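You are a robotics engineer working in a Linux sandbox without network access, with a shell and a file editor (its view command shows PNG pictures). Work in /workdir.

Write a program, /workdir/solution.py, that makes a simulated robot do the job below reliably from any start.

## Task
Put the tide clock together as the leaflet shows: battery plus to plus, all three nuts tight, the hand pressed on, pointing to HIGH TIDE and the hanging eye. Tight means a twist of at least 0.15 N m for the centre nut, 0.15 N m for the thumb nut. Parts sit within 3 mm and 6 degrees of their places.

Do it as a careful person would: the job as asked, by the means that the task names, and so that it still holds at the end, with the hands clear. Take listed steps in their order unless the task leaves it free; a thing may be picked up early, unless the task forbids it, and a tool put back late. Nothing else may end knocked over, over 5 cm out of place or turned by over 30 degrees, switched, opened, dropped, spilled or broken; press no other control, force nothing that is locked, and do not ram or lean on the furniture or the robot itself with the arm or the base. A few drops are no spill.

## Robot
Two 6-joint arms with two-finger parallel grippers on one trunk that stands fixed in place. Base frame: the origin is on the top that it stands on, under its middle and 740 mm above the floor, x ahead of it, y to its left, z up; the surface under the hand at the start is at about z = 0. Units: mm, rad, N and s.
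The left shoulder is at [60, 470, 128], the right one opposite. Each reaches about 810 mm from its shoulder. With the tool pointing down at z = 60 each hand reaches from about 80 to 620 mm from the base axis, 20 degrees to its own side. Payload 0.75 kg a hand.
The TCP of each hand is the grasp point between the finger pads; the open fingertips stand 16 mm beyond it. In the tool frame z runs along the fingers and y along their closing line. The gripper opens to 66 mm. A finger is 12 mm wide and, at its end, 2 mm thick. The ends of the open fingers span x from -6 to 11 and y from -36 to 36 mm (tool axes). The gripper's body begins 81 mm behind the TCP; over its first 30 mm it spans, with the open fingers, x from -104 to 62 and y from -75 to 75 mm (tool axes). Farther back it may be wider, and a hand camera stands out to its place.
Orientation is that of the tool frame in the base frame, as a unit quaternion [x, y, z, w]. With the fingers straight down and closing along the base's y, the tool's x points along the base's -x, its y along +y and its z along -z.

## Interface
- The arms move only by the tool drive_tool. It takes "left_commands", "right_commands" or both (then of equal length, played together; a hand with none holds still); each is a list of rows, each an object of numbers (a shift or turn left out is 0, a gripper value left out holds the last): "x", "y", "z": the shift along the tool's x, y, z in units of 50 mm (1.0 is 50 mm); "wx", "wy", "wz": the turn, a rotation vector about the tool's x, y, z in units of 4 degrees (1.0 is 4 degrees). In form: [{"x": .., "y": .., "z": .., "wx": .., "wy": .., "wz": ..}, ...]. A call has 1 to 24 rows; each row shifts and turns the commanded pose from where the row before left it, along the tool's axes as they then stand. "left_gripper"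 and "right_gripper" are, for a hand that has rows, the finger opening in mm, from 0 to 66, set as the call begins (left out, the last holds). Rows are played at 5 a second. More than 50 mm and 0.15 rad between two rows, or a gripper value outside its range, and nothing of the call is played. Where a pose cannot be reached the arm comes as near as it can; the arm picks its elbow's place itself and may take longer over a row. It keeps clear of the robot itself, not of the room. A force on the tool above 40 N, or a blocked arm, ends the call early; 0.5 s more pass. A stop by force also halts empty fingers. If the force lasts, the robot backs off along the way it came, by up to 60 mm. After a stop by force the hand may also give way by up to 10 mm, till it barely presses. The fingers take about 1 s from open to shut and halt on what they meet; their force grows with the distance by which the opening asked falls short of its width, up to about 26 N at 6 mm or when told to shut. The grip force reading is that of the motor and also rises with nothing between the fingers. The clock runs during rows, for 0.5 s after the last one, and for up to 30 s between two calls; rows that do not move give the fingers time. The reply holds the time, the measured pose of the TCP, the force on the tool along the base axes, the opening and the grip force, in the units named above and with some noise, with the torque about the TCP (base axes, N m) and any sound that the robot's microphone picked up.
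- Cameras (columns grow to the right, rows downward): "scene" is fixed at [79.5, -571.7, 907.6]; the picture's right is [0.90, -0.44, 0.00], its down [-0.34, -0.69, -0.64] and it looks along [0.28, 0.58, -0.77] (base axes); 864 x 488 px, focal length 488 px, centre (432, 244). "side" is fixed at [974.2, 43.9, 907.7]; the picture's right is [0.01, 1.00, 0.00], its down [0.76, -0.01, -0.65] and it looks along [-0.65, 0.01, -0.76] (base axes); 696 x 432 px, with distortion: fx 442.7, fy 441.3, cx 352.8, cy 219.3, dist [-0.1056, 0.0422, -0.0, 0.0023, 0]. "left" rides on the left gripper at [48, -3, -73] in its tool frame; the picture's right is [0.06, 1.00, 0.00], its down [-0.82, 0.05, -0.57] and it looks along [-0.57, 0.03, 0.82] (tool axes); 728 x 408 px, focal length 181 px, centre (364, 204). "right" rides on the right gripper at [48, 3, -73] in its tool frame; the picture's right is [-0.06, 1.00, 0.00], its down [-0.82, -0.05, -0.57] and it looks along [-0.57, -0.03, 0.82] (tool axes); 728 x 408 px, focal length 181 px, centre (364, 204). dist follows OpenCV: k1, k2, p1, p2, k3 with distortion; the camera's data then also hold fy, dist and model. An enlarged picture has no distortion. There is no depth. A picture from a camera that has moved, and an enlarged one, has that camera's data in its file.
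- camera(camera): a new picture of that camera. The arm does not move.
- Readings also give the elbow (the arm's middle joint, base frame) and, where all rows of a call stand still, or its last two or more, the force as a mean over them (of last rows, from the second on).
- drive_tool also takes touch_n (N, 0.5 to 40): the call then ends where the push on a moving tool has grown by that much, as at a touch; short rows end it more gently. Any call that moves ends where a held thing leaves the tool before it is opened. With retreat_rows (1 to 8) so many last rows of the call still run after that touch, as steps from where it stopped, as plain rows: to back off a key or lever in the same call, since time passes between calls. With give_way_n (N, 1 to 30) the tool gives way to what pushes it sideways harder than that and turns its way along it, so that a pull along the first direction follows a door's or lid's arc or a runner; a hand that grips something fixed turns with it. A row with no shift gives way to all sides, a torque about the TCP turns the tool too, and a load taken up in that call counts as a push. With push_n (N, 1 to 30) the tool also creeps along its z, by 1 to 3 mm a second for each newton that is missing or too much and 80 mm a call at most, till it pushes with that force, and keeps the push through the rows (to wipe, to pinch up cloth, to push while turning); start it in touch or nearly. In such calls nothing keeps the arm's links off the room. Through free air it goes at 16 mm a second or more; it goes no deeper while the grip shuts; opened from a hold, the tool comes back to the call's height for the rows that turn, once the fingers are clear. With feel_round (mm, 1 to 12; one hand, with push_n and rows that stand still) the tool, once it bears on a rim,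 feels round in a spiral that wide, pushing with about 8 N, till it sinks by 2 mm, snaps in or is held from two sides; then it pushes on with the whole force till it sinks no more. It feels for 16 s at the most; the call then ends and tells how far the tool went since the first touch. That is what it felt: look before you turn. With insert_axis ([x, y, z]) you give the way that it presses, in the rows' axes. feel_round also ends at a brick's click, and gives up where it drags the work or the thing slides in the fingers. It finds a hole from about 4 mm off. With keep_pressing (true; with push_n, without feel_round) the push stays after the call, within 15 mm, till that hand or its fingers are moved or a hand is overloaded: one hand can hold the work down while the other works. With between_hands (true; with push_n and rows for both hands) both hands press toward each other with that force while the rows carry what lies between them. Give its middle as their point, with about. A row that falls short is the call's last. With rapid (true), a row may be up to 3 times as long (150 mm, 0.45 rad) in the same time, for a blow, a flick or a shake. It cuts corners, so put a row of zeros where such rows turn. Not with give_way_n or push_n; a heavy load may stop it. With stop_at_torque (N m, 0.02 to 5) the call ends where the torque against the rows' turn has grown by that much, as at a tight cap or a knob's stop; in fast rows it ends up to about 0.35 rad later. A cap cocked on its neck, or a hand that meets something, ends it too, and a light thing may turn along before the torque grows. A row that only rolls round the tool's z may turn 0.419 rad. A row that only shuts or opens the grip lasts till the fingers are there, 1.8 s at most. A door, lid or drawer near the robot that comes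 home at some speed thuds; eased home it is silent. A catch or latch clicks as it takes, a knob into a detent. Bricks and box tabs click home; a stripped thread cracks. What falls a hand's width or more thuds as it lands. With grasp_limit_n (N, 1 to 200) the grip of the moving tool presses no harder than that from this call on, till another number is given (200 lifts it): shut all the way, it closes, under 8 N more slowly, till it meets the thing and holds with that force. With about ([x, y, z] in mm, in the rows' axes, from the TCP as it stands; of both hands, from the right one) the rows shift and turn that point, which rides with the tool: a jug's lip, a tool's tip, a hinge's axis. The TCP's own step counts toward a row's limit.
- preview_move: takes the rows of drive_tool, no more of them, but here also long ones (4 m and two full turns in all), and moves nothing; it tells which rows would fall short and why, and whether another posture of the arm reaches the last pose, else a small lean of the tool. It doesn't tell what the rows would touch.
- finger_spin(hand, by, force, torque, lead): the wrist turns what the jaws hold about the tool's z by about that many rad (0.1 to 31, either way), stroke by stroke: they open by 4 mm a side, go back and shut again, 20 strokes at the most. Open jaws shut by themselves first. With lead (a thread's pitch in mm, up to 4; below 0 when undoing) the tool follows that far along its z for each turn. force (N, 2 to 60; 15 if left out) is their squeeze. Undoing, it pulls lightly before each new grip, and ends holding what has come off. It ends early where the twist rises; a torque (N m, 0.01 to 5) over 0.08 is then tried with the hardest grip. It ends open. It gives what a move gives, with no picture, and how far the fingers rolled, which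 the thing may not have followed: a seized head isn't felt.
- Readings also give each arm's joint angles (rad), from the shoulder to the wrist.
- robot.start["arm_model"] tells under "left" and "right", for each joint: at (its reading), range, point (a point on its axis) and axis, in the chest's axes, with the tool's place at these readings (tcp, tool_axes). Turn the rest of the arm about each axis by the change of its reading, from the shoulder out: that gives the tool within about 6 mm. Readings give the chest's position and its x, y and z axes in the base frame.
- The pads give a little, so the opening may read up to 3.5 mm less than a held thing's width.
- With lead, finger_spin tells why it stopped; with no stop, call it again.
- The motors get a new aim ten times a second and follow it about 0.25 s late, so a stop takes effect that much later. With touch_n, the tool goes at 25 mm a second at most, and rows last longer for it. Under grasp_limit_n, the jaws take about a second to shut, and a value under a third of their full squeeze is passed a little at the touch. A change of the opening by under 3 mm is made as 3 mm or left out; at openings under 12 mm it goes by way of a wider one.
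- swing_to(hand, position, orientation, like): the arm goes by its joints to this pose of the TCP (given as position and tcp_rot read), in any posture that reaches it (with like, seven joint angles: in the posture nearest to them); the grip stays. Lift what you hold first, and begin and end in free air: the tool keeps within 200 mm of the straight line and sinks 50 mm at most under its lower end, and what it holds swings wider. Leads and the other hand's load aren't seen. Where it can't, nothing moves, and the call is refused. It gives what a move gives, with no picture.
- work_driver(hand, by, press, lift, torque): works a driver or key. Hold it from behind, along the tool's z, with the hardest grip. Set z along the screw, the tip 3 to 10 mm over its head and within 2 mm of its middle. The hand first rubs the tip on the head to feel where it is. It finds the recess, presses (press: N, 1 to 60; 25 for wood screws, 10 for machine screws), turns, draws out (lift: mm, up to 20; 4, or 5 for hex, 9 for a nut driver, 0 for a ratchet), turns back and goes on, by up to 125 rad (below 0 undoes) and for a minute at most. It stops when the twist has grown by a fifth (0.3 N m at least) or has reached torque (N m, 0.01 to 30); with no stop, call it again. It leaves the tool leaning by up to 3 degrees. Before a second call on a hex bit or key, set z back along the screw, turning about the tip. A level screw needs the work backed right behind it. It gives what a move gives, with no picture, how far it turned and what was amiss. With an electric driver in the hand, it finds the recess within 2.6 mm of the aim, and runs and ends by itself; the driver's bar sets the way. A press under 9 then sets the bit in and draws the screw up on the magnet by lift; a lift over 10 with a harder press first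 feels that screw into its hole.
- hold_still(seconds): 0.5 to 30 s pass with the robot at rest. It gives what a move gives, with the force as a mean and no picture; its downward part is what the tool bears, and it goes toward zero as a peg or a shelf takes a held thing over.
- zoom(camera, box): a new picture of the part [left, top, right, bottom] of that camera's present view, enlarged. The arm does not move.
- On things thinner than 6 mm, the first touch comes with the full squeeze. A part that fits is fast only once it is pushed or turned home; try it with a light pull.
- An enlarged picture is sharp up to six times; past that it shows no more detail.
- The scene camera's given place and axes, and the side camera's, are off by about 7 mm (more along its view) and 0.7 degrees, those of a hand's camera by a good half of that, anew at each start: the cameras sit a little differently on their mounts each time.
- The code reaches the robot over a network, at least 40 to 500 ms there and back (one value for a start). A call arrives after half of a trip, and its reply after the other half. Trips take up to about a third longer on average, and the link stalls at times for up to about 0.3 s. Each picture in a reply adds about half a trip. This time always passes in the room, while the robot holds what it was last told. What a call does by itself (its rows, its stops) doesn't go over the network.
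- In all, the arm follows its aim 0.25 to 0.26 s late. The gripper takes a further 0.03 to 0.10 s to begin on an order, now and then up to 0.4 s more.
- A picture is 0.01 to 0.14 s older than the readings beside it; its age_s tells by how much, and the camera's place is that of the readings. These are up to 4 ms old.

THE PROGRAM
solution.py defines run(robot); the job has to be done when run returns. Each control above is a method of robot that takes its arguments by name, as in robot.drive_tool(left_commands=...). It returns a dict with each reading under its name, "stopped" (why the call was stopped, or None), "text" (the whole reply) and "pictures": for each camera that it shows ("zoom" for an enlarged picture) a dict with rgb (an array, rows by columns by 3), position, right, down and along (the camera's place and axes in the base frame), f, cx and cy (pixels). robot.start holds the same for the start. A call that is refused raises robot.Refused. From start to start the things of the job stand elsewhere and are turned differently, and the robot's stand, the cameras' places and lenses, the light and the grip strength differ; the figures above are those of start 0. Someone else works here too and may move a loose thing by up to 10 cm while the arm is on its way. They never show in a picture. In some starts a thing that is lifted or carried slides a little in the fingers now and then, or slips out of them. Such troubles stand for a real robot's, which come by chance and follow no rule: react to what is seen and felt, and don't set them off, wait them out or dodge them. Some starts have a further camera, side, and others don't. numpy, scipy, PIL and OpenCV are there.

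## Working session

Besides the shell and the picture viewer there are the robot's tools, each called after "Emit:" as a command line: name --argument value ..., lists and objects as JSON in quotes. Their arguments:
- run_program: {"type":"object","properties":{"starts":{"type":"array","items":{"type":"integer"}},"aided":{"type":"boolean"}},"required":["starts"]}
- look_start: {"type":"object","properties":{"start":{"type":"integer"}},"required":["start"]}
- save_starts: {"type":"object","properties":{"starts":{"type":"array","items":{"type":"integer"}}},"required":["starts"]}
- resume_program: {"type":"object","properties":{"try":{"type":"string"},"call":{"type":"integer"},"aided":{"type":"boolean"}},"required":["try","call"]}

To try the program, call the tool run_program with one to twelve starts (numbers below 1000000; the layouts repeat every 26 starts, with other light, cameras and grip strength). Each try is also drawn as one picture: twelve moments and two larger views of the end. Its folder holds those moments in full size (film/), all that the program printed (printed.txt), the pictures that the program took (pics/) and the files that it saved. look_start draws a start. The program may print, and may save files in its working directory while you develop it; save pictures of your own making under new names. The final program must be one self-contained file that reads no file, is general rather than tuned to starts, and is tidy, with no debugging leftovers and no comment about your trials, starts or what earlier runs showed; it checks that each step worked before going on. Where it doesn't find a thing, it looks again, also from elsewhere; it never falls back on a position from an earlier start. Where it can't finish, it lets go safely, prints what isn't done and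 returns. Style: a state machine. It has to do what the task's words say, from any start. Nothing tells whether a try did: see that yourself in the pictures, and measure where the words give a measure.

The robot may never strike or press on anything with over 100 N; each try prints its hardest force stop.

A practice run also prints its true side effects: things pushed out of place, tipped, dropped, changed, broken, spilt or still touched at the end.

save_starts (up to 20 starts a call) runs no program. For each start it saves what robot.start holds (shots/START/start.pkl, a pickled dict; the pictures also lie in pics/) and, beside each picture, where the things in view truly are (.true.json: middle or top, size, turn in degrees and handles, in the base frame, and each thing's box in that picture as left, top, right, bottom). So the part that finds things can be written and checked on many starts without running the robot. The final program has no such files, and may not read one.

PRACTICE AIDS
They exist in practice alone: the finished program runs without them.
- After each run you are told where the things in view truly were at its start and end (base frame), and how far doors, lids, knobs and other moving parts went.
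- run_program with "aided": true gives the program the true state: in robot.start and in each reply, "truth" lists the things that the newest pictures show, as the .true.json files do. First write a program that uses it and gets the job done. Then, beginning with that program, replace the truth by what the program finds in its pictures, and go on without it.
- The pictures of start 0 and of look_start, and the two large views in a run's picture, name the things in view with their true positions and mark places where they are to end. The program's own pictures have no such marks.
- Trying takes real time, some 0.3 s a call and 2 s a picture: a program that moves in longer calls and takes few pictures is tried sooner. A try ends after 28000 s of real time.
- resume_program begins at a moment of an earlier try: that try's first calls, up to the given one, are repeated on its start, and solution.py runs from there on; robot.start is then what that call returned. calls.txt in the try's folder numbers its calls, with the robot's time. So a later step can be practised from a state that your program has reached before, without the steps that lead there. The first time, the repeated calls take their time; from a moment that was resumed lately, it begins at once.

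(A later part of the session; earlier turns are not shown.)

```bash
cd /workdir; cat src/e_arm.py
```

```text
# -------------------------------------------------------------------- arms

CAMERA_MOUNT = {"left": pose(turn([-0.48981, -0.46165, 1.4598]), [47.6, -2.85, -73]),
                "right": pose(turn([-0.46949, -0.49722, 1.57475]), [47.6, 2.85, -73])}
CAMERA_F, CAMERA_SIZE = 181.0, np.array([728, 408])
ERROR_SIZES = np.r_[10, 3, 2, 0.005, 0.012, 0.012,       # the arm's foot
                    0.008, 0.04, 0.04, 0.04,             # zeros of the elbow and wrist joints
                    5, 5, 5, 0.006, 0.006, 0.006]        # the camera on its mount
ROW_NAMES, ROW_UNITS = ("x", "y", "z", "wx", "wy", "wz"), np.repeat([50, 4 * DEG], 3)
OPEN, HOVER, RUN_UP = 66, 50, 22
FINGERTIPS = np.array([(3.4, -10, 16), (3.4, 10, 16)])
WIND_UP = np.array([0.015, -0.07, -0.035, 0.035, 0.06, 0.025])      # takes every joint past its slack
LIFT = np.array([0, -0.036, -0.016, 0, 0.009, 0])                   # how the joints lag on the way up
CREEP = np.array([0, 0, 0, 0, 0.003, 0])                            # and in a slow descent


def above(T, height):
    """A tool pose raised within the plane of its fingers."""
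    return shift(*height * unit(Z - T[2, 1] * T[:3, 1])) @ T


class Trouble(Exception):
    """A step did not work out; the state machine decides how to go on."""


class Arm:
    """One arm with its camera. Poses are true ones: the readings, corrected by calibration."""

    def __init__(self, robot, side, obstacles):
        self.robot, self.side, self.obstacles = robot, side, obstacles
        self.other, self.held, self.adrift, self.parked = None, None, True, False
        self.set_errors(0 * ERROR_SIZES)
        self.note(robot.start)
        self.aim, self.trail, self.tare, self.heard_snap = self.q, np.zeros(6), 0.0, False
        self.home, self.gains = pointing_down(SHOULDER[side] + (260, 0, 110)), np.ones(3)

    # ---- where it is

    def set_errors(self, errors):
        foot = shift(*SHOULDER[self.side])
        self.errors = errors
        self.base = nudge(foot, errors[:6]) @ inv(foot)
        self.zeros = np.r_[0, 0, errors[6:10]]
        self.mount = nudge(np.eye(4), errors[10:]) @ CAMERA_MOUNT[self.side]

    def tool_at(self, q):
        return self.base @ forward(self.side, q + self.zeros)

    @property
    def tool(self):
        return self.tool_at(self.q)

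    def joints_for(self, T):
        q = inverse(self.side, inv(self.base) @ T)
        return q - self.zeros if q is not None and within_limits(q - self.zeros) else None

    def note(self, reply):
        """Take the readings; the tool's pose sharpens the coarser joint angles."""
        def read(name):
            return np.array(reply[f"{self.side}_{name}"], float)

        q = np.delete(read("joint angles"), 2) * JOINT_SIGNS[self.side]
        T = forward(self.side, q)
        weights = np.repeat([0.04, 2.5], 3)
        miss = np.r_[read("position") - T[:3, 3],
                     rotvec(Rotation.from_quat(read("tcp_rot")).as_matrix() @ T[:3, :3].T)]
        J = jacobian(self.side, q, T[:3, 3]) * weights[:, None]
        self.q = q + np.linalg.solve(J.T @ J + np.eye(6), J.T @ (miss * weights))
        self.opening, self.force, self.torque = float(read("grip_width")), read("wrist_force"), read("moment")

    def call(self, control, **arguments):
        try:
            reply = getattr(self.robot, control)(**arguments)
        except self.robot.Refused as refusal:
            raise Trouble(f"{control} was refused: {refusal}")
        self.heard_snap |= "snap" in str(reply.get("heard"))
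        if f"{self.side}_position" in reply:
            for arm in (self, self.other):
                arm.note(reply)
                if reply["stopped"]:
                    arm.aim, arm.adrift = arm.q, True
        return reply

    # ---- keeping clear

    def clearance(self, T, opening, ignore=(), load=None):
        """The least room in mm around the gripper, the forearm and the load."""
        q = self.joints_for(T)
        if q is None:
            return -np.inf
        points, room = gripper_points(round(opening))
        elbow, wrist = (F[:3, 3] for F in link_frames(self.side, q)[1:3])
        points = np.r_[apply(T, points), np.linspace(elbow, wrist, 9)]
        room = np.r_[room, np.full(9, 45)]
        if load is not None:
            points, room = np.r_[points, apply(T, load)], np.r_[room, np.zeros(len(load))]
        least = (points[:, 2] - room).min()
        for thing in self.obstacles:
            if thing.T is not None and thing not in ignore:
                near = norm(points - thing.T[:3, 3], axis=1) < thing.extent + room + 40
                if near.any():
                    gaps = thing.shape.distance(apply(inv(thing.T), points[near]))
                    least = min(least, (gaps - room[near]).min())
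        return least

    def steps(self, a, b, mm, angle):
        """Joint positions from a to b, so close that no step exceeds mm or angle."""
        count = 1
        while True:
            path = np.linspace(a, b, count + 1)
            poses = [forward(self.side, q) for q in path]
            moves = np.array([between(A, B) for A, B in zip(poses, poses[1:])])
            excess = max(norm(moves[:, :3], axis=1).max() / mm, norm(moves[:, 3:], axis=1).max() / angle,
                         np.abs(b - a).max() / count / (2 * angle))
            if excess <= 1:
                return list(path[1:])
            count = max(count + 1, int(count * excess))

    def raised(self, T, height):
        """Joint angles for a pose higher up, drawn in toward the shoulder if need be."""
        inward = unit((SHOULDER[self.side] - T[:3, 3]) * [1, 1, 0])
        tries = (self.joints_for(shift(*pull * inward) @ above(T, height)) for pull in range(0, 130, 3))
        return next((q for q in tries if q is not None), None)

    def detours(self, T):
        """Ways to T, as lists of joint positions to pass: straight, over the top, then round.

        Far out, the shoulder can't lift a load till the forearm is up and the hand hangs straight.
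        """
        if self.held and self.q[1] > max(self.reach(T)[1] + 0.2, 0.7):
            yield [np.r_[self.q[:2], 0.42, 0, np.pi - 0.42 - self.q[1], self.q[5]]]
        yield []
        tops = [[self.raised(P, max(z - P[2, 3], 0)) for P in (self.tool, T)] for z in (140, 220)]
        yield from ([q for q in top if q is not None] for top in tops)
        home = self.reach(self.home)
        for a, b in (top for top in tops if all(q is not None for q in top)):
            tucked_a, tucked_b = (np.r_[q[0], home[1:5], q[5]] for q in (a, b))
            for vias in ([np.r_[a[:5], b[5]]], [np.r_[b[:5], a[5]]], [tucked_a, tucked_b],
                         [home], [tucked_a, home], [home, tucked_b]):
                yield [a, *vias, b]

    def route(self, T):
        """Waypoints to T that keep clear of everything; only near its ends may the way be narrow."""
        load = apply(self.held.in_hand, self.held.shape.hull[::6]) if self.held else None

        def room(tool):
            return self.clearance(tool, self.opening, load=load)

        def spare(tool):
            return room(tool) - min(24, *(gap + 0.15 * norm((tool - end)[:2, 3]) for end, gap in ends))

        goal = self.joints_for(T)
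        if goal is None:
            return None
        here = np.clip(self.q, JOINT_LOW + 1e-3, JOINT_HIGH - 1e-3)
        ends = [(end, room(end)) for end in (self.tool_at(here), T)]
        for slack in (2, 7):
            for vias in self.detours(T):
                stops = [here, *vias, goal]
                path = (q for a, b in zip(stops, stops[1:]) for q in self.steps(a, b, 25, 0.25))
                if all(spare(self.tool_at(q)) > -slack for q in path):
                    return stops[1:]
        return None

    # ---- moving

    def drive(self, aims, opening=None):
        """Command these joint positions, one per row. Returns why it stopped, if it did."""
        poses = [forward(self.side, q) for q in (self.aim, *aims)]
        rows = [dict(zip(ROW_NAMES, (between(A, B) / ROW_UNITS).tolist())) for A, B in zip(poses, poses[1:])]
        options = {} if opening is None else {f"{self.side}_gripper": float(opening)}
        for first in range(0, len(rows), 24):
            reply = self.call("drive_tool", **{f"{self.side}_commands": rows[first:first + 24]}, **options)
            stopped = reply["stopped"] or ("out of reach" if "out of reach" in reply["text"] else None)
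            if stopped:
                self.aim, self.adrift = self.q, True
                return stopped
        self.aim = aims[-1]

    def move(self, aims):
        if stopped := self.drive(aims):
            raise Trouble(f"the {self.side} arm was stopped: {stopped}")

    def swing(self, q):
        """A move by the joints, after which the commanded pose is known for sure."""
        T = forward(self.side, q)
        reply = self.call("swing_to", hand=self.side, position=T[:3, 3].tolist(),
                          orientation=Rotation.from_matrix(T[:3, :3]).as_quat().tolist(),
                          like=np.insert(q * JOINT_SIGNS[self.side], 2, 0).tolist())
        if reply["stopped"]:
            raise Trouble(f"the {self.side} arm was stopped: {reply['stopped']}")
        self.aim, self.adrift = q, False

    def travel(self, T, rest=2):
        """Go through free air to T and rest there for so many rows; the other arm makes room."""
        if T is not self.home:
            self.other.park()
        route, self.parked = self.route(T), False
        if route is None:
            raise Trouble(f"the {self.side} arm has no free way to {T[:3, 3].round()}")
        path = [q + LIFT for a, b in zip([self.q, *route], route) for q in self.steps(a, b, 42, 0.13)]
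        if self.adrift:
            self.swing(path[0])
        self.move(self.steps(self.aim, path[0], 42, 0.13) + path[1:] + path[-1:] * rest)

    def hover(self, T, height):
        top = self.raised(T, height)
        self.travel(T if top is None else self.tool_at(top), rest=4)

    def park(self):
        if not self.parked or self.tool[2, 3] < self.home[2, 3] - 60:
            self.travel(self.home, rest=0)
            self.parked = True

    def reach(self, T):
        q = self.joints_for(T)
        if q is None:
            raise Trouble(f"the {self.side} arm can't reach {T[:3, 3].round()}")
        return q

    def with_wrist_at(self, T, angle, centre):
        """Pose T turned about its z through one of its points till the wrist stands at an angle."""
        q = inverse(self.side, inv(self.base) @ T)
        if q is None:
            raise Trouble(f"the {self.side} arm can't reach {T[:3, 3].round()}")
        return T @ shift(*centre) @ spin(Z, angle + self.zeros[5] - q[5]) @ shift(*-centre)

    def rise(self, height, rest=2):
        """Draw straight back, the way the fingers came."""
        start, path = self.tool, [self.aim]
        for stage in np.linspace(0, height, int(height / 14) + 2):
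            if (q := self.raised(start, stage)) is not None:
                path += self.steps(path[-1], q + self.trail + LIFT, 42, 0.13)
        self.move(path[1:] + path[-1:] * rest)
        if self.tool[2, 3] < start[2, 3] + height - 25:
            raise Trouble(f"the {self.side} hand doesn't come free")

    def column(self, T, heights):
        """Commands that bring the tool down through these heights over T.

        Far out the shoulder would have to turn back on the way, and would stick:
        there it stays as it is, and the other joints make up for it.
        """
        goal, aims = self.reach(T), []
        for height in heights:
            q = self.raised(T, height)
            backward = np.sign(height) * max(np.sign(height) * (q[1] - goal[1]), 0)
            J = jacobian(self.side, q, forward(self.side, q)[:3, 3]) * np.repeat([1, 200], 3)[:, None]
            others = np.linalg.lstsq(np.delete(J, 1, axis=1), J[:, 1] * backward, rcond=None)[0]
            aims.append(q + np.insert(others, 1, -backward) + self.trail)
        return aims

    def descend(self, T):
        """Come down onto T so that every joint arrives from the same side each time."""
        path = self.column(T, (RUN_UP, RUN_UP / 2, 0, 0, 0))
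        wound = path[0] + WIND_UP
        stops = [self.aim, self.q + LIFT, path[0] + LIFT, wound]
        run_in = [q for a, b, mm in zip(stops, stops[1:], (42, 20, 42)) for q in self.steps(a, b, mm, 0.13)]
        self.move([*run_in, *np.linspace(wound, path[0], 4)[:-1], *path])

    def miss(self, T, points=FINGERTIPS):
        """How far points of the tool are from where pose T has them: sideways, and up or down."""
        gaps = apply(self.tool, points) - apply(T, points)
        return np.array([norm(gaps[:, :2], axis=1).max(), abs(gaps[:, 2].mean())])

    @property
    def push(self):
        return self.force[2] - self.tare

    def lower(self, T, tolerance, points=FINGERTIPS):
        """Bring the tool to T. The joints stick, so a miss is mended by coming down anew."""
        self.heard_snap = False
        if self.miss(T).max() > 25:
            self.trail = np.zeros(6)
            self.descend(above(T, 20))
            self.trail, self.tare = self.aim - self.q, self.force[2]
        for i in range(10):
            self.descend(T)
            if self.push > 12:
                raise Trouble(f"the {self.side} hand met something")
            if np.all(self.miss(T, points) < np.multiply(tolerance, 1 + max(i - 2, 0) / 6)):
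                break
            self.trail = self.trail + np.clip(self.reach(T) - self.q, -0.03, 0.03) / min(1.3 + i / 2, 2.5)

    def sink(self, T):
        """Go on straight down to T and a little beyond, in stages, till the tool is held up."""
        start = self.tool[2, 3] - T[2, 3]
        heights = np.linspace(start, -6, int(max(start, 0) / 6) + 3)
        aims = self.column(above(T, start), heights - start)
        for height, q in zip(heights[1:], aims[1:] + (self.aim - aims[0] + CREEP)):
            stopped = self.drive([q] * 3)
            if stopped or self.push > 5 or self.tool[2, 3] - T[2, 3] > height + 6:
                break

    def bear(self, force):
        """Lean on what the tool stands on with so many N, or till it snaps in."""
        for _ in range(8):
            missing = min((10 if self.heard_snap else force) - self.push, 8)
            rates = jacobian(self.side, self.q, apply(forward(self.side, self.q), 12 * Z))[2] / 1000
            aim = self.aim - missing * rates / JOINT_STIFFNESS
            if missing < 2 or self.drive([(self.aim + aim) / 2] + [aim] * 3):
                break

    def withdraw(self):
        """Ease off, open the fingers a little, draw them back, and open them wide."""
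        if self.tool[2, 3] < 120:
            self.drive(self.steps(self.aim, self.q + self.trail, 10, 0.1))
            self.grip(min(self.opening + 11, OPEN))
            self.rise(HOVER + 10)
        if self.opening < OPEN - 3:
            self.grip(OPEN)

    def let_go(self):
        self.held.T, self.held = self.tool @ self.held.in_hand, None
        self.withdraw()

    def set_down(self):
        """Lower the load, if there is one, onto whatever is under it."""
        if self.held:
            self.sink(above(self.tool, -self.held.lowest(self.tool @ self.held.in_hand)))
            self.let_go()

    def roll(self, angle, opening=None, step=0.4):
        """Set the fingers, then turn the wrist alone; above 0 is clockwise, seen from above."""
        aims = np.linspace(self.aim, self.aim + angle * np.eye(6)[5], int(abs(angle) / step) + 2)
        return self.drive(list(aims), opening)

    def twist(self, angle, axle):
        """Turn the tool slowly clockwise about the z of a frame that rides on it."""
        A = self.tool_at(self.aim) @ axle
        turns = np.linspace(0, -angle, int(abs(angle) / 0.13) + 2)[1:]
        aims = [self.reach(A @ spin(Z, a) @ inv(axle)) for a in turns]
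        self.move(aims + aims[-1:] * 3)

    def grip(self, opening, rows=1):
        self.drive([self.aim] * rows, opening)

    # ---- looking

    def picture(self, box):
        low = np.clip(np.round(box[:2]), 0, CAMERA_SIZE - 40)
        high = np.clip(np.round(box[2:]), low + 40, CAMERA_SIZE)
        reply = self.call("zoom", camera=self.side, box=[int(edge) for edge in (*low, *high)])
        view = View(reply["pictures"]["zoom"])
        q = inverse(self.side, view.T @ inv(CAMERA_MOUNT[self.side]))
        view.q = self.q if q is None else q
        view.arm, view.fingers = self, finger_shape(self.opening)
        return self.place(view)

    def place(self, view):
        """Give a picture its colours and its camera's pose, by the present calibration."""
        view.develop(self.gains)
        view.tool = self.tool_at(view.q)
        view.T = view.tool @ self.mount
        view.screens = [(view.fingers, view.tool, 1.0 if self.errors.any() else 8.0)]
        return view

    def look(self, points, margin):
        """An enlarged picture of these points and so many mm around them."""
        c = apply(inv(self.tool @ self.mount), np.atleast_2d(points))
        depth = np.maximum(c[:, 2:], 30)
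        low = (CAMERA_F * (c[:, :2] - margin) / depth).min(0)
        high = (CAMERA_F * (c[:, :2] + margin) / depth).max(0)
        middle, half = (low + high + CAMERA_SIZE) / 2, np.maximum((high - low) / 2, CAMERA_SIZE / 12)
        return self.picture(np.r_[middle - half, middle + half])

    def vantage(self, point, distance, yaw, lean=0.0, aside=0.0):
        """The tool pose from which the camera sees a point clear of the fingers."""
        T = pointing_down(0 * Z, yaw, lean)
        return shift(*(point - apply(T, self.mount[:3, 3] + distance * unit(np.array([-0.22, aside, 1]))))) @ T
```

```bash
cd /workdir; cat src/g_bench.py
```

```text
# --------------------------------------------------------------- the bench

SURVEY_SPOTS = {"right": [(x, -220, 0) for x in (510, 320, 130)],
                "left": [(x, 420, 0) for x in (130, 320, 510)] + [(x, 120, 0) for x in (510, 320, 130)]}


class Bench:
    """The arms, the things on the table, and the ways of finding out where they are."""

    def __init__(self, robot):
        self.stand = Thing("stand", stand_shape(), 2000, np.eye(4))
        self.leaflet, self.back, self.clock_shape = make_leaflet(), make_back(), back_shape()
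        self.boards, self.parts = [make_board(), make_board()], make_parts()
        self.movement, self.dial, self.centre_nut, self.hand = self.parts[1:5]
        self.works = make_works(self.movement, self.dial)
        self.things = [self.stand, self.leaflet, self.back, *self.boards, *self.parts, self.works]
        self.arms = left, right = [Arm(robot, side, self.things) for side in ("left", "right")]
        left.other, right.other = right, left
        self.views = []

    def lookalikes(self, part):
        """The other loose nuts: from afar one may be taken for another."""
        nuts = [nut for nut in self.parts if nut.is_nut and not nut.mounted]
        return [nut for nut in nuts if part in nuts and nut is not part and nut.T is not None]

    def nearest_seat(self, part, T):
        return min(part.seats, key=lambda seat: norm(between(self.back.T @ seat, T)[3:]))

    def offset(self, part, T):
        """How pose T differs from the part's seat: mm aside, mm above, tilt and turn."""
        seat = self.back.T @ self.nearest_seat(part, T)
        height = (apply(T, part.guides) - apply(seat, part.guides))[:, 2].max()
        return norm((T - seat)[:2, 3]), height, tilt_of(T @ inv(seat)), yaw_of(T @ inv(seat))

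    def set_mounted(self, part, mounted):
        """A mounted part counts as a piece of the back."""
        if mounted:
            seat, yaw = self.nearest_seat(part, part.T), self.offset(part, part.T)[3]
            part.seat, part.T = upright(seat[:3, 3], yaw) @ pose(seat), None
        else:
            part.T = self.back.T @ part.seat
        part.mounted = mounted
        self.clock_shape.carry([(p.shape, p.seat) for p in self.parts if p.mounted])
        self.back.shape.carry(self.clock_shape.riders, loose=(self.movement.shape, self.dial.shape))

    def unite(self, last):
        """The parts up to this one are fast on the movement: they go on as one part, the works."""
        works, (movement, *fastened) = self.works, self.parts[1:self.parts.index(last) + 1]
        works.shape.carry(works.shape.riders + [(p.shape, inv(movement.seat) @ p.seat) for p in fastened])
        works.T = self.back.T @ movement.seat
        self.parts[1:2 + len(fastened)] = [works]
        self.set_mounted(works, True)

    def doubt_movement(self, handled):
        """The movement lies loose in its pocket. After work over it, it or its dial has to be checked again."""
        for part in (self.works, self.dial, self.movement):
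            if part in self.parts and part.mounted:
                if part is not handled:
                    self.set_mounted(part, False)
                break

    def arm_for(self, point):
        return min(self.arms, key=lambda arm: norm(point - SHOULDER[arm.side]))

    def screen(self, views, target):
        """Mark in the views what the other known things cover."""
        open_to_view = (target, *self.boards, *self.lookalikes(target))
        covers = [(t.shape, t.T, 1.5) for t in self.things if t.T is not None and t not in open_to_view]
        for view in views:
            view.screens = view.screens[:1] + covers
            held = view.arm.held
            if held and held is not target:
                view.screens.append((held.shape, view.tool @ held.in_hand, 1.5))
        return views

    def peer(self, target, spot, radius, distance, aside=0.0, unlike=()):
        """Look at a spot from where the view is clear; if possible, unlike other views and with a bent elbow."""
        arms = sorted(self.arms, key=lambda arm: norm(spot - SHOULDER[arm.side]))
        for choosy, lean, farther, arm, turned in product((True, False), (0, 0.25, 0.5), (1, 1.35, 1.8), arms,
                                                          (0, 0.6, -0.6, 1.2, -1.2, 2, -2)):
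            way = spot - SHOULDER[arm.side]
            T = arm.vantage(spot, distance * farther, np.arctan2(way[1], way[0]) + turned, lean, aside)
            eye = apply(T, arm.mount[:3, 3])
            fresh = all(v.arm is arm and norm(unit(eye - spot) - unit(v.T[:3, 3] - spot)) > 0.33 for v in unlike)
            blocked = self.stand.shape.hides(spot[None] + 60 * unit(eye - spot), eye, -10)[0]
            clear = not blocked and arm.clearance(T, OPEN) > 25
            if clear and (not choosy or fresh and arm.joints_for(T)[2] > 0.55) and arm.route(T):
                arm.travel(T, rest=4)
                return self.screen([arm.look(spot, radius)], target)[0]
        raise Trouble(f"no camera can get a view of {spot.round()}")

    def survey(self):
        """Picture the whole table from high up."""
        self.views = []
        for arm in self.arms[::-1]:
            high, views = shift(z=90) @ arm.home, []
            arm.travel(high, rest=0)
            for spot in SURVEY_SPOTS[arm.side]:
                for lean, yaw in product((0, 0.2, 0.4, 0.6), (0, np.pi, 0.5, -0.5, 1, -1)):
                    T = arm.vantage(np.array(spot), 400, yaw, lean)
                    if arm.clearance(T, OPEN) > 25 and arm.joints_for(T)[4] < 2:
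                        arm.travel(T, rest=3)
                        views.append(arm.picture(np.array([182, 0, 546, 204])))
                        break
            arm.gains = colour_gains(views)
            self.views += map(arm.place, views)
            arm.travel(high, rest=0)

    def find(self, thing, least=0.3):
        """Place a thing by the survey alone."""
        thing.T = next((T for mark, T in candidates(self.screen(self.views, thing), thing, 6 + 6 * thing.is_nut)
                        if mark > least and not (thing.is_nut and self.spoken_for(thing, T))), None)

    def spoken_for(self, nut, T):
        """Whether what looks like a nut here is another nut, or the hanging eye."""
        return self.claims(nut, T) or norm((apply(T, nut.face) - apply(self.back.T, EYE_X * X))[:2]) < 14

    def claims(self, part, T):
        """The lookalikes that are thought to lie at this pose."""
        return [nut for nut in self.lookalikes(part) if norm((nut.spot - apply(T, part.face))[:2]) < 18]

    def find_fixture(self, thing, least):
        self.find(thing, least)
        if thing.T is None:
            raise Trouble(f"the {thing.name} isn't to be seen")
        thing.T = upright(thing.T[:3, 3] * [1, 1, 0], yaw_of(thing.T))

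    def chart(self):
        """Place all things that aren't on their seats yet by the survey, the big ones first."""
        loose = [part for part in sorted(self.parts, key=lambda part: -part.extent)
                 if not part.mounted and (part.T is None or self.offset(part, part.T)[0] > 10)]
        for part in loose:
            part.T = None
        for view in self.views:
            view.arm.place(view)
        self.find_fixture(self.leaflet, 0.5)
        for board, (_, T) in zip(self.boards, candidates(self.views, self.boards[0], 10)):
            board.T = upright(T[:3, 3] * [1, 1, 0], yaw_of(T))
        for part in loose:
            self.find(part)

    def calibrate(self, arm, freedom):
        """Look at the fingers, then at the back from all sides, and fit the arm's errors."""
        rng = np.random.default_rng(0)
        back, fingers, sightings = self.back, None, []
        for _, T in zip(range(16), calibration_poses(arm, back.spot)):
            if len(sightings) == 9:
                break
            if not arm.route(T):
                continue
            arm.travel(T, rest=4)
            fingers = fingers or sight_fingers(arm, rng)
            view = arm.look(back.spot, 100 if sightings else 130)
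            sighting = sight_back(view, back, rng)
            if fingers and sighting:
                sightings.append(sighting)
                back.T = fit_errors(arm, fingers, sightings, back.T, freedom)
        if len(sightings) < 5:
            raise Trouble(f"the {arm.side} arm could not be calibrated")

    def near_back(self, T):
        return norm((T - self.back.T)[:2, 3]) < 130

    def possible(self, part, T):
        """No part hovers beside the back, and none lies in the leaflet, which shows pictures of them."""
        hovers = part.lowest(T) > part.level + 8 and not self.near_back(T)
        return not hovers and self.leaflet.shape.distance(apply(inv(self.leaflet.T) @ T, [part.core]))[0] > 6

    def inspect(self, part, guess):
        """Look closely, from two sides, where a part is thought to be. Its pose, if it is there."""
        spot = apply(guess, part.face)
        aside = 0.28 + 0.008 * max(arm.held.extent if arm.held else 0 for arm in self.arms)
        views = []
        for way in (-1, 1):
            views.append(self.peer(part, spot, part.extent + 14, 150 + part.extent, way * aside, views))
        mark, T = close_fit(views, part, guess, LEDGES if part.seats and self.near_back(guess) else (0,))
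        each = min(fit([view], part.shape, T, spread(0.5, 1), 1).share for view in views)
        needed = np.interp(norm(apply(T, part.face) - spot), (2, 4), (0.25, 0.55) if part is self.back else (0.4, 0.52))
        if min(mark, each + 0.05) < needed or not self.possible(part, T):
            return None
        rivals = [nut for nut in self.parts if part.is_nut and nut.is_nut and not nut.mounted and nut.name != part.name]
        if rivals and mark < CLEAR + 0.1 and close_fit(views, rivals[0], T)[0] > mark:
            return None
        return part.at_rest(T)

    def leads(self, part):
        """Where to look for a part: where it was, on its seat, around there, on the back, all over the table."""
        def sighted(views, lifts, count):
            found = candidates(views, part, 4 + len(views), lifts)
            return [T for mark, T in found if mark > 0.2 and self.possible(part, T)][:count]

        def on_back():
            yield self.back.T @ part.seats[0] @ shift(z=part.thread)
            yield from sighted([self.peer(part, self.back.spot, self.back.extent, 230)], LEDGES, 3)

        if part.T is not None:
            yield part.T
            for aside in (-0.1, 0.1):
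                yield from sighted([self.peer(part, part.spot, 120 + part.extent, 330, aside)], (0,), 2)
                if aside < 0 and part.seats and self.near_back(part.T):
                    yield from on_back()
        yield from (nut.T for nut in self.lookalikes(part))
        self.survey()
        self.chart()
        yield from sighted(self.screen(self.views, part), (0,), 4)
        if part.seats:
            yield from on_back()

    def locate(self, part):
        for guess in self.leads(part):
            T = self.inspect(part, guess)
            if T is not None:
                for nut in self.claims(part, T):
                    nut.T = part.T
                part.T = T
                return
        raise Trouble(f"the {part.name} isn't to be seen")

    def glance(self, arm, thing, prior, strays):
        """Fit a thing anew from where the arm now stands. Tells whether it is still there."""
        views = self.screen([arm.look(thing.spot, thing.extent + 4)], thing)
        guesses = [thing.T] + [shift(x, y) @ thing.T for x in strays for y in strays]
        found = max((fit(views, thing.shape, T, prior, 3.5, thing.T) for T in guesses), key=lambda f: f.count)
        if found.share > 0.5:
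            thing.T = thing.at_rest(found.T)
        return found.share > 0.5

    def watch_back(self, arm):
        """See that the back is still where it was. If so, this arm's view of it is the one to go by."""
        back = self.back
        views = self.screen([arm.look(back.spot, back.extent)], back)
        still = fit(views, self.clock_shape, back.T, spread((1, 1, 0.05), 0.003), 2)
        moved = fit(views, self.clock_shape, back.T, spread((10, 10, 0.3), (0.01, 0.01, 8)), 10)
        apart = np.any(np.abs(between(back.T, moved.T)) > np.repeat([2, 3 * DEG], 3))
        if still.share < 0.45 or apart and moved.count > 1.1 * still.count + 10:
            raise Trouble("the back isn't as it was")
        back.T = nudge(back.T, between(back.T, still.T) * [1, 1, 1, 0, 0, 0] * ramp(still.count, 0, 250))

    def watch_load(self, arm):
        """See how the held part sits between the fingers: most likely as it did, or as it was taken."""
        def worth(f):
            jump = min(norm(between(T, f.T) / np.repeat([6, 12 * DEG], 3)) for T in (expected, taken))
            return f.count * f.share * (1 - 0.2 * ramp(jump, 0.3, 1))

        part = arm.held
        view = arm.look(apply(arm.tool @ part.in_hand, part.shape.hull), 8)
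        expected, taken = view.tool @ part.in_hand, view.tool @ part.as_taken
        pads = inv(part.in_hand) @ shift(2, 0, 12)
        found = max((fit([view], part.shape, T, spread(4, 8), 3, expected) for T in (expected, taken)), key=worth)
        for mm, degrees, count in ((1, 2, 8), (3, 8, 16), (4, 12, 16), (1.5, 3, 8), (0.7, 1.5, 8)):
            fits = [fit([view], part.shape, T @ inv(pads), spread(4, 8), 3, expected)
                    for T in jittered(found.T @ pads, mm, degrees, count)]
            found = max(found, *fits, key=worth)
        if found.share < 0.5 or arm.opening < 1:
            raise Trouble(f"the {part.name} isn't to be seen in the fingers")
        part.in_hand = inv(view.tool) @ found.T

    def free_spots(self, radius):
        """Level places where the survey saw nothing and nothing is known to be."""
        tops = [TopView(view, 4, 2, TABLE_LOW, TABLE_HIGH) for view in self.screen(self.views, None)]
        points = tops[0].points
        nearest = np.argmin([norm(points - view.T[:3, 3], axis=2) + 1e4 * ~top.shown
                             for view, top in zip(self.views, tops)], axis=0)
        plain = np.choose(nearest, [top.shown & (np.max(top.edges(), axis=0) < 0.6) for top in tops])
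        room = 2 * cv2.distanceTransform(np.pad(plain, 1).astype(np.uint8), cv2.DIST_L2, 5)[1:-1, 1:-1]
        spots = points[::8, ::8][room[::8, ::8] > radius] * [1, 1, 0]
        for board in self.boards:
            if board.T is not None:
                spots[board.shape.distance(apply(inv(board.T), spots)) < 0, 2] = BOARD_TOP
        return spots
```

```bash
cd /workdir; sed -n 1,290p src/h_job.py
```

```text
# ---------------------------------------------------------------- planning

RIGHTING_LEANS = [(-33, 68), (-33, 47), (47, -33), (-20, 47), (0, 0), (20, 20), (-20, -20)]
PAD_MIDDLE = 3.4


class Plan:
    """Who takes a part and how, where it is to be put, and on which seat of the back, if on any."""

    def __init__(self, cost, arm=None, grasp=None, opening=None, place=None):
        self.cost, self.arm, self.grasp, self.opening, self.place = cost, arm, grasp, opening, place
        self.seat = None


def strain(arm, T, opening, part, headroom=HOVER):
    """How awkward a tool pose is: infinite where it is out of reach or collides."""
    q, top = arm.joints_for(T), arm.joints_for(above(T, headroom + 3))
    if q is None or top is None:
        return np.inf
    room = min(arm.clearance(above(T, height), opening, [part]) for height in (0, 25))
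    if room < 0.3:
        return np.inf
    room_over = arm.clearance(above(T, headroom), opening, [part])
    return (3 * ramp(q[2], 1.0, 0.4) + 2 * ramp(q[4], 0.5, 0.1) + abs(q[3]) + 0.1 * abs(q[5])
            + ramp(abs(q[5]), 2.4, 3) + 1.5 * ramp(room, 2.5, 0) + 2 * ramp(room_over, 15, 0))


def best_plan(arms, grasps, part, T, places, gaps=(16, 9)):
    """The easiest way to bring a part from pose T, or from the hand, to one of the places.

    The fingers open wider than the part by one of the gaps, the first if there is room.
    """
    best, known = Plan(np.inf), {}

    def strain_at(arm, tool, opening):
        key = (arm.side, *tool.round(2).ravel())
        if key not in known:
            known[key] = strain(arm, tool, opening, part, HOVER + part.entry)
        return known[key]

    for grasp, arm, gap in product(sorted(grasps, key=lambda grasp: grasp.cost), arms, gaps):
        cost, opening = grasp.cost + gaps.index(gap) ** 2, min(grasp.width + gap, OPEN)
        if cost < best.cost and T is not None:
            cost += strain(arm, T @ grasp.T, opening, part)
            cost += sum(2 * ramp(norm(between(failed, T @ grasp.T) / np.repeat([25, 0.4], 3)), 1, 0)
                        for failed in part.failed_grasps)
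        if cost < best.cost:
            costs = [cost + strain_at(arm, place @ grasp.T, grasp.width + 8) for place in places]
            if min(costs) < best.cost:
                best = Plan(min(costs), arm, grasp, opening, places[np.argmin(costs)])
    return best


def mounting_plan(bench, part, T):
    """Nuts are turned by the wrist, so they have to be held square, and by the nearer arm."""
    places = [bench.back.T @ seat for seat in part.seats]
    arms = [bench.arm_for(places[0][:3, 3])] if part.is_nut else bench.arms
    grasps = [grasp for grasp in part.grasps if grasp.width == part.width and not (part.is_nut and grasp.lean)]
    plan = best_plan(arms, grasps, part, T, places)
    plan.seat = inv(bench.back.T) @ plan.place if plan.arm else None
    return plan


def handy_spots(bench, part, start, count):
    """Free spots within easy reach of the arms that have to handle the part."""
    spots = bench.free_spots(part.extent + 14)
    ends = (start, apply(bench.back.T @ part.seats[0], part.face))
    shoulders = [SHOULDER[bench.arm_for(end).side] for end in ends]
    stretch = np.max([np.abs(norm((spots - shoulder)[:, :2], axis=1) - 350) for shoulder in shoulders], axis=0)
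    rank = np.maximum(stretch, 90) + 0.05 * norm(spots - start, axis=1) + 60 * ramp(norm(spots, axis=1), 190, 90)
    for _ in range(min(count, len(spots))):
        spot = spots[rank.argmin()]
        rank[norm(spots - spot, axis=1) < 30] += 1000
        yield spot


def relay_plan(bench, arms, grasps, part):
    """A way to lay the part on a free spot from which it is easily mounted."""
    best = Plan(np.inf)
    for spot in handy_spots(bench, part, arms[0].tool[:3, 3] if part.T is None else part.spot, 8):
        places = [part.lying(spot, yaw) for yaw in angles(8)]
        costs = np.array([mounting_plan(bench, part, T).cost for T in places[:1 if part.is_nut else 8]])
        if costs.min() < best.cost:
            easy = [T for T, cost in zip(places, np.resize(costs, 8)) if cost < costs.min() + 0.5]
            plan = best_plan(arms, grasps, part, part.T, easy)
            plan.cost += costs.min()
            best = min(best, plan, key=lambda plan: plan.cost)
    return best


def headway(tool, ground):
    """How much a tool has to be raised for its fingertips to clear the ground."""
    return max(ground + 1.5 - apply(tool, grid([-6, 9], [0], [16]))[:, 2].min(), 0)


def grasp_by(hold, part, start, way, lean, jog=np.eye(4)):
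    """The grasp by a hold, with the hand leaning and jogged so; its cost is infinite if it is of no use."""
    (point, axis, width), T = hold, start @ spin(Z, np.arctan2(start[2, 1], start[2, 0]) * part.is_nut)
    x, y, slope = way * T[:3, :3] @ axis
    tool = pointing_down(apply(T, point), np.arctan2(x, -y), lean) @ jog @ shift(-PAD_MIDDLE, 0, -14)
    grasp = Grasp(inv(start) @ above(tool, headway(tool, max(part.lowest(T), 0))), width)
    points = apply(inv(grasp.T), part.shape.points)
    pinched = points[(abs(points[:, 0] - PAD_MIDDLE) < 6) & (points[:, 2] < 15), 1]
    fits = finger_shape(width + 2).distance(points).min() > 0 and np.ptp(np.r_[pinched, 0]) > width - 2.5
    grasp.cost = abs(slope) * width / 2 if fits and abs(slope) < 0.3 else np.inf
    return grasp


def tipping_plan(bench, part, start, spots, yaws):
    """A fallen part is taken with the hand leaning one way, and put down with it leaning the other."""
    best = Plan(np.inf)
    for (before, after), hold, way in product(np.radians(RIGHTING_LEANS), part.holds, (1, -1)):
        grasp = grasp_by(hold, part, start, way, before)
        turned = pose(pointing_down(0 * Z, 0, after) @ inv(grasp.T))
        grasp.cost += 10 * tilt_of(turned)
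        if grasp.cost < best.cost and tilt_of(turned) < tilt_of(start) + 0.1:
            lift = headway(part.lying(0 * Z, 0, turned) @ grasp.T, 0)
            places = [part.lying(spot + lift * Z, yaw, turned) for spot in spots for yaw in yaws]
            best = min(best, best_plan(bench.arms, [grasp], part, start, places), key=lambda plan: plan.cost)
    return best


def righting_plan(bench, part):
    """Where one move can't right a part, it is laid in the open, turned so that the next one can."""
    spots, yaws = list(handy_spots(bench, part, part.spot, 3)), angles(8)
    plan = tipping_plan(bench, part, part.T, spots, yaws)
    if plan.arm is None or not part.fallen(plan.place):
        return plan
    firsts = [plan] + [tipping_plan(bench, part, part.T, spots, [yaw]) for yaw in yaws]
    return min((first for first in firsts if first.arm),
               key=lambda first: first.cost + tipping_plan(bench, part, first.place, spots, yaws).cost)


def freeing_plan(bench, part, rng):
    """A part that is hemmed in is taken any way it can be, and laid in the open as it is."""
    holds = [*part.holds, *((apply(g.T, (PAD_MIDDLE, 0, 14)), g.T[:3, 1], g.width) for g in part.grasps if not g.lean)]
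    grasps = list(part.grasps)
    for odd in rng.triangular(-1, 0, 1, (1000, 5)):
        lean, ahead, deeper, cant, skew = odd * (60 * DEG, 4, 4, 20 * DEG, 12 * DEG)
        jog = shift(ahead, 0, deeper + 2) @ spin(X, cant) @ spin(Z, skew)
        grasps.append(grasp_by(holds[rng.integers(len(holds))], part, part.T, rng.choice((1, -1)), lean, jog))
        grasps[-1].cost += 5 * odd @ odd
    spots, yaws = list(handy_spots(bench, part, part.spot, 3)), angles(8)

    def cost_from(T):
        return (tipping_plan(bench, part, T, spots, yaws) if part.fallen(T) else mounting_plan(bench, part, T)).cost

    places = sorted((part.lying(spot, yaw, pose(part.T)) for spot in spots for yaw in yaws), key=cost_from)
    return best_plan(bench.arms, grasps, part, part.T, places[:8], (16, 9, 5.5))


# ------------------------------------------------------- the state machine

NUT_OPENING, PUSH = 38, 31
EIGHTH, WRIST_END = np.pi / 4, 2.96
STROKE, NUT_AXLE = 7 * EIGHTH, shift(PAD_MIDDLE) @ DOWN
TIGHT, REQUIRED = 0.28, 0.15        # N m over a free nut's drag: the aim, and the least that counts
TWIST_RATE = 0.8                    # N m per rad, once a nut is on its seat
DIAL_LEAD = 0.8 * DEG               # tightening drags the dial back by about this much
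NUDGES = [0 * Z, 0 * Z, *ring(0.9, 0, count=4)[[0, 2, 1, 3]]]


class State(Enum):
    SURVEY = auto()
    CALIBRATE = auto()
    LOCATE_BACK = auto()
    CHOOSE = auto()
    LOCATE = auto()
    CHECK = auto()
    ACCEPT = auto()
    PLAN_PICK = auto()
    PICK = auto()
    LAY_DOWN = auto()
    CARRY = auto()
    ALIGN = auto()
    INSERT = auto()
    PRESS = auto()
    TURN_DIAL = auto()
    SCREW = auto()
    TIGHTEN = auto()
    LOOSEN = auto()
    RECOVER = auto()
    FINISH = auto()
    END = auto()


PATIENCE = {State.SURVEY: 3, State.PICK: 16, State.RECOVER: 14, State.PRESS: 5, State.TIGHTEN: 8}


class Job:
    """Each state is a method that does one step, checks it, and names the next state."""

    def __init__(self, robot):
        self.bench, self.state, self.visits = Bench(robot), State.SURVEY, Counter()
        self.part = self.plan = self.arm = self.origin = None
        self.misses, self.wound, self.drags, self.heights = 0, -STROKE / 2, [0.04], []
        self.dial_in_doubt = False

    def step(self):
        self.visits[self.state, self.part] += 1
        if self.visits[self.state, self.part] > PATIENCE.get(self.state, 45):
            self.state = State.FINISH
        try:
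            self.state = getattr(self, self.state.name.lower())()
        except Exception as trouble:
            print(f"{self.state.name}: {trouble}")
            self.state = State.RECOVER

    # ---- finding out what is to be done

    def survey(self):
        bench = self.bench
        bench.leaflet.T = bench.back.T = None
        for arm in bench.arms:
            arm.set_errors(0 * ERROR_SIZES)
        bench.survey()
        bench.find_fixture(bench.leaflet, 0.5)
        bench.find_fixture(bench.back, 0.25)
        return State.CALIBRATE

    def calibrate(self):
        bench = self.bench
        bench.leaflet.T = bench.leaflet.T @ shift(-40)
        for arm, freedom in zip(bench.arms, (30, 0.001)):
            bench.calibrate(arm, freedom)
        bench.chart()
        return State.CHOOSE

    def locate_back(self):
        self.bench.locate(self.bench.back)
        return State.CARRY if self.arm and self.arm.held else State.CHOOSE

    def choose(self):
        self.part = next((part for part in self.bench.parts if not part.mounted), None)
        return State.LOCATE if self.part else State.FINISH

    def locate(self):
        self.bench.locate(self.part)
        return State.CHECK

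    def check(self):
        """Judge by where the part is what it needs next."""
        bench, part = self.bench, self.part
        aside, height, tilt, yaw = bench.offset(part, part.T)
        seated = aside < 3.5 and abs(height) < 2.2 and tilt < (9 if part.is_nut else 5) * DEG
        if part.is_nut and aside < 6 and abs(height) < part.thread + 2.5 and not (part.fast and seated):
            return State.SCREW
        if part.crown and aside < 2.5 and -2 < height < 8 and abs(yaw) < 4 * DEG and (height > 1.5 or not part.fast):
            return State.PRESS
        if part is bench.dial and seated and bench.centre_nut.fast and abs(yaw) > 4 * DEG:
            return State.LOOSEN
        if part is bench.dial and seated and not bench.centre_nut.fast and abs(yaw - DIAL_LEAD) > 2.2 * DEG:
            return State.TURN_DIAL
        if seated and (part.is_nut or abs(yaw) < 5.5 * DEG):
            return State.ACCEPT
        if part.seat is None:
            return State.PLAN_PICK
        part.seat = None        # it ought to be in place: a second look, before it is taken again
        return State.LOCATE_BACK

    def accept(self):
        bench, part = self.bench, self.part
        bench.set_mounted(part, True)
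        if part in (bench.centre_nut, bench.hand):
            bench.unite(part)
        else:
            bench.doubt_movement(part)
        return State.CHOOSE

    def plan_pick(self):
        bench, part = self.bench, self.part
        if part.fallen(part.T):
            self.plan = righting_plan(bench, part)
        else:
            direct = mounting_plan(bench, part, part.T)
            relay = relay_plan(bench, bench.arms, part.grasps, part) if direct.cost > 3 else Plan(np.inf)
            self.plan = direct if direct.cost < relay.cost + 2 else relay
        if self.plan.arm is None:
            self.plan = freeing_plan(bench, part, np.random.default_rng(self.visits[self.state, part]))
        if self.plan.arm is None:
            raise Trouble(f"neither hand can get at the {part.name}")
        self.arm = self.plan.arm
        return State.PICK

    # ---- moving a part

    def pick(self):
        bench, part, arm, plan = self.bench, self.part, self.arm, self.plan
```

```bash
cd /workdir; sed -n 291,543p src/h_job.py
```

```text
        arm.hover(part.T @ plan.grasp.T, HOVER)
        if not bench.glance(arm, part, spread(1.5, 0.5), (-3, 3)):
            return State.LOCATE
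        part.failed_grasps.append(part.T @ plan.grasp.T)
        arm.grip(plan.opening)
        arm.lower(part.T @ plan.grasp.T, (1.2, 1.2))
        arm.grip(0, rows=3)
        if abs(arm.opening - plan.grasp.width + 1) > 2.2:
            raise Trouble(f"the fingers missed the {part.name}")
        self.origin, self.misses = part.T, 0
        part.as_taken = part.in_hand = inv(arm.tool) @ part.T
        part.T, part.fast, arm.held = None, False, part
        arm.rise(HOVER + 10, rest=3)
        part.failed_grasps.pop()
        if plan.seat is None:
            return State.LAY_DOWN
        bench.watch_load(arm)
        return State.CARRY

    def lay_down(self):
        goal = self.plan.place @ self.plan.grasp.T
        self.arm.hover(goal, HOVER + 10)
        with suppress(Trouble):
            self.arm.lower(above(goal, 10), (4, 3))
        self.arm.set_down()
        if self.misses:
            self.bench.doubt_movement(self.part)
        return State.CHOOSE

    def start_over(self):
        """Lay the held part down, so as to take it anew."""
        planned = self.plan.grasp
        self.plan = relay_plan(self.bench, [self.arm], [Grasp(inv(self.part.in_hand), planned.width)], self.part)
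        if self.plan.arm is None:
            self.plan = Plan(0, self.arm, planned, place=self.origin)
        return State.LAY_DOWN

    def over_seat(self, height):
        """The tool's pose that holds the part so high over its seat; after a miss, a little aside."""
        aside = NUDGES[self.misses % len(NUDGES)]
        return shift(*aside + height * Z) @ self.bench.back.T @ self.plan.seat @ inv(self.part.in_hand)

    def carry(self):
        bench, part, arm, plan = self.bench, self.part, self.arm, self.plan
        if part.is_nut:
            if tilt_of(DOWN @ part.in_hand) > 6 * DEG:
                return self.start_over()
            tool = arm.with_wrist_at(self.over_seat(0), -STROKE / 2, part.in_hand[:3, 3])
            plan.seat = upright(plan.seat[:3, 3], yaw_of(inv(bench.back.T) @ tool @ part.in_hand))
        arm.hover(self.over_seat(part.entry), HOVER)
        bench.watch_load(arm)
        bench.watch_back(arm)
        return State.ALIGN

    def align(self):
        """Bring the part to just over the place where it enters, and see that it is in line."""
        bench, part, arm = self.bench, self.part, self.arm
        for _ in range(3):
            arm.lower(self.over_seat(part.entry + 3.5), (0.6, 2), apply(part.in_hand, part.guides))
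            bench.watch_load(arm)
            bench.watch_back(arm)
            goal = self.over_seat(part.entry + 3.5)
            aside, _ = arm.miss(goal, apply(part.in_hand, part.guides))
            if aside < 1 and abs(yaw_of(goal @ inv(arm.tool))) < 1.5 * DEG:
                break
        return State.INSERT

    def insert(self):
        bench, part, arm = self.bench, self.part, self.arm
        part.seat = self.plan.seat
        arm.sink(self.over_seat(part.thread))
        if not arm.heard_snap:
            bench.watch_load(arm)
            _, height, _, yaw = bench.offset(part, arm.tool @ part.in_hand)
            if height > part.perch or part.crown and abs(yaw) > 3 * DEG:
                return self.try_again()
        if part.is_nut:
            return self.start_thread()
        if part.crown:
            arm.bear(PUSH)
            part.fast = arm.heard_snap
        arm.let_go()
        return State.LOCATE_BACK

    def try_again(self):
        self.misses += 1
        self.arm.rise(self.over_seat(self.part.entry + HOVER)[2, 3] - self.arm.tool[2, 3], rest=4)
        if self.misses % len(NUDGES) == 0:
            return self.start_over()
        stretched = self.arm is not self.bench.arm_for(self.bench.back.spot)
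        return State.CARRY if self.part.crown or stretched and self.misses % 2 else State.LOCATE_BACK

    # ---- finishing a part in its place

    def touch(self, point, opening, ahead):
        """Set the fingertips down about a point. Returns the arm that did."""
        arm = self.bench.arm_for(point)
        T = arm.with_wrist_at(pointing_down(point) @ shift(-ahead, 0, -16), 0, ahead * X)
        arm.hover(T, HOVER + 15)
        arm.grip(opening)
        arm.lower(above(T, 5), (1, 2))
        arm.sink(T)
        return arm

    def press(self):
        """Push a part home with the shut fingertips."""
        part = self.part
        arm = self.touch(part.T[:3, 3] + part.crown * Z, 0, PAD_MIDDLE)
        arm.bear(PUSH)
        part.fast = True
        arm.withdraw()
        return State.LOCATE_BACK

    def turn_dial(self):
        """Turn the loose dial with both fingertips on its face."""
        dial = self.part
        yaw = self.bench.offset(dial, dial.T)[3] - DIAL_LEAD
        arm = self.touch(dial.spot, OPEN, 0)
        arm.roll(np.clip(yaw + 0.01 * np.sign(yaw), -2.5, 2.5), step=0.05)
        arm.withdraw()
        dial.T = dial.T @ spin(Z, -yaw)
        return State.LOCATE_BACK

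    # ---- nuts

    def start_thread(self):
        nut, arm = self.part, self.arm
        with suppress(Trouble):
            arm.twist(STROKE, nut.in_hand)
            arm.bear(6)
            self.bench.watch_load(arm)
        if self.bench.offset(nut, arm.tool @ nut.in_hand)[1] > nut.thread + 1.5:
            return self.try_again()
        self.drags, self.heights, self.dial_in_doubt = [0.04], [], nut is self.bench.centre_nut
        self.note_flats()
        arm.let_go()
        return State.SCREW

    def note_flats(self):
        """Work out how far the wrist can wind back so that the fingers meet the nut's flats."""
        past_flats = EIGHTH / 2 * ramp(self.arm.opening / self.part.width, 0.945, 0.98)
        self.wound = (self.arm.aim[5] - past_flats + WRIST_END) % EIGHTH - WRIST_END

    def wind_back(self):
        self.note_flats()
        self.arm.roll(self.wound - self.arm.aim[5], NUT_OPENING)

    def nut_grip(self, ahead):
        """The tool's pose round the nut, with the wrist wound back."""
        T = pointing_down(self.part.T[:3, 3] + 5 * Z) @ shift(-ahead, 0, -16)
        return self.arm.with_wrist_at(T, self.wound, ahead * X)

    def sight_nut(self):
        """Look at the nut from over it. Returns its height above its seat."""
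        bench, nut, arm = self.bench, self.part, self.arm
        if norm(arm.tool[:3, 3] - nut.spot) > 30:
            arm.hover(self.nut_grip(0), HOVER)
            arm.grip(NUT_OPENING)
        if not bench.glance(arm, nut, spread(2, 0.3), (-4, 0, 4)):
            raise Trouble(f"the {nut.name} isn't on its thread")
        return bench.offset(nut, nut.T)[1]

    def bear_on_nut(self):
        """Grip the nut and lean on it, so that the back doesn't turn along."""
        self.arm.lower(self.nut_grip(PAD_MIDDLE), (0.9, 1))
        self.arm.grip(0)
        self.arm.bear(12)
        self.part.fast = False

    def leave_nut(self):
        """The centre nut may have dragged the dial round, so that is checked again."""
        self.heights, self.dial_in_doubt = [], False
        if self.part is self.bench.centre_nut:
            self.bench.set_mounted(self.bench.dial, False)
        self.arm.withdraw()
        return State.LOCATE_BACK

    def screw(self):
        """One stroke of the wrist, for as long as the nut is off its seat and goes down."""
        arm, heights = self.arm, self.heights
        heights.append(self.sight_nut())
        eighths = int(8 * (heights[-1] - 0.7) / self.part.pitch)
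        if eighths < 1 or len(heights) > 2 and heights[-3] - heights[-1] < 0.5:
            return self.leave_nut() if self.dial_in_doubt else State.TIGHTEN
        if np.any(arm.miss(self.nut_grip(0)) > (1.8, 2)):
            arm.lower(self.nut_grip(0), (0.9, 1.2))
        arm.roll(EIGHTH * min(eighths, (WRIST_END - arm.aim[5]) // EIGHTH), 0)
        self.drags.append(arm.torque[2])
        self.wind_back()
        return State.SCREW

    def tighten(self):
        """Twist in short steps till the torque is reached, or the jaws can't hold any more."""
        nut, arm = self.part, self.arm
        self.bear_on_nut()
        floor = (self.bench.back.T @ nut.seats[0])[2, 3] + 1.2
        twists, flats, spent = [0.0], arm.opening, False
        while max(twists) < TIGHT and not spent and arm.aim[5] < WRIST_END - 0.4:
            longest = min(0.1 + 0.06 * len(twists), 0.4)
            arm.twist(np.clip((TIGHT + 0.03 - twists[-1]) / TWIST_RATE, 0.08, longest), NUT_AXLE)
            twist = arm.torque[2] - np.median(self.drags)
            if twist > REQUIRED:
                arm.drive([arm.aim] * 3)
                twist = (twist + arm.torque[2] - np.median(self.drags)) / 2
            twists.append(twist)
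            flats = min(flats, arm.opening)
            spent = (arm.opening > flats + 0.4 or apply(arm.tool, 16 * Z)[2] < floor
                     or sum(twist > REQUIRED for twist in twists) > 4)
        margin = max(0.05 - 0.025 * nut.failed_twists, 0)
        nut.fast = max(twists) >= (REQUIRED + margin if spent else TIGHT)
        nut.failed_twists += spent and not nut.fast
        self.note_flats()
        return self.leave_nut()

    def loosen(self):
        """Undo the centre nut a little, so that the dial can be turned."""
        self.part, self.wound = self.bench.centre_nut, self.wound % EIGHTH
        self.sight_nut()
        self.bear_on_nut()
        self.arm.twist(-3 * EIGHTH, NUT_AXLE)
        self.note_flats()
        return self.leave_nut()

    # ---- when something went wrong, and the end

    def recover(self):
        bench, part, arm = self.bench, self.part, self.arm
        if part is None:
            return State.SURVEY
        if arm and arm.held and arm.opening > max(self.plan.grasp.width - 5, 1):
            self.misses += 1
            arm.rise(np.clip(150 - arm.tool[2, 3], 10, HOVER))
            return State.LOCATE_BACK if self.plan.seat is not None and self.misses % 3 else self.start_over()
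        if arm and arm.held:
            part.T, arm.held = part.lying(apply(arm.tool @ part.in_hand, part.face) * [1, 1, 0], 0), None
        for arm in bench.arms:
            arm.withdraw()
        return State.LOCATE_BACK

    def finish(self):
        for arm in self.bench.arms:
            for action in (arm.set_down, arm.withdraw, arm.park):
                with suppress(Exception):
                    action()
        undone = [part.name for part in self.bench.parts if not part.mounted]
        print(f"Not done: {', '.join(undone)}." if undone else "The tide clock is put together.")
        return State.END


def run(robot):
    job = Job(robot)
    while job.state is not State.END:
        job.step()
```

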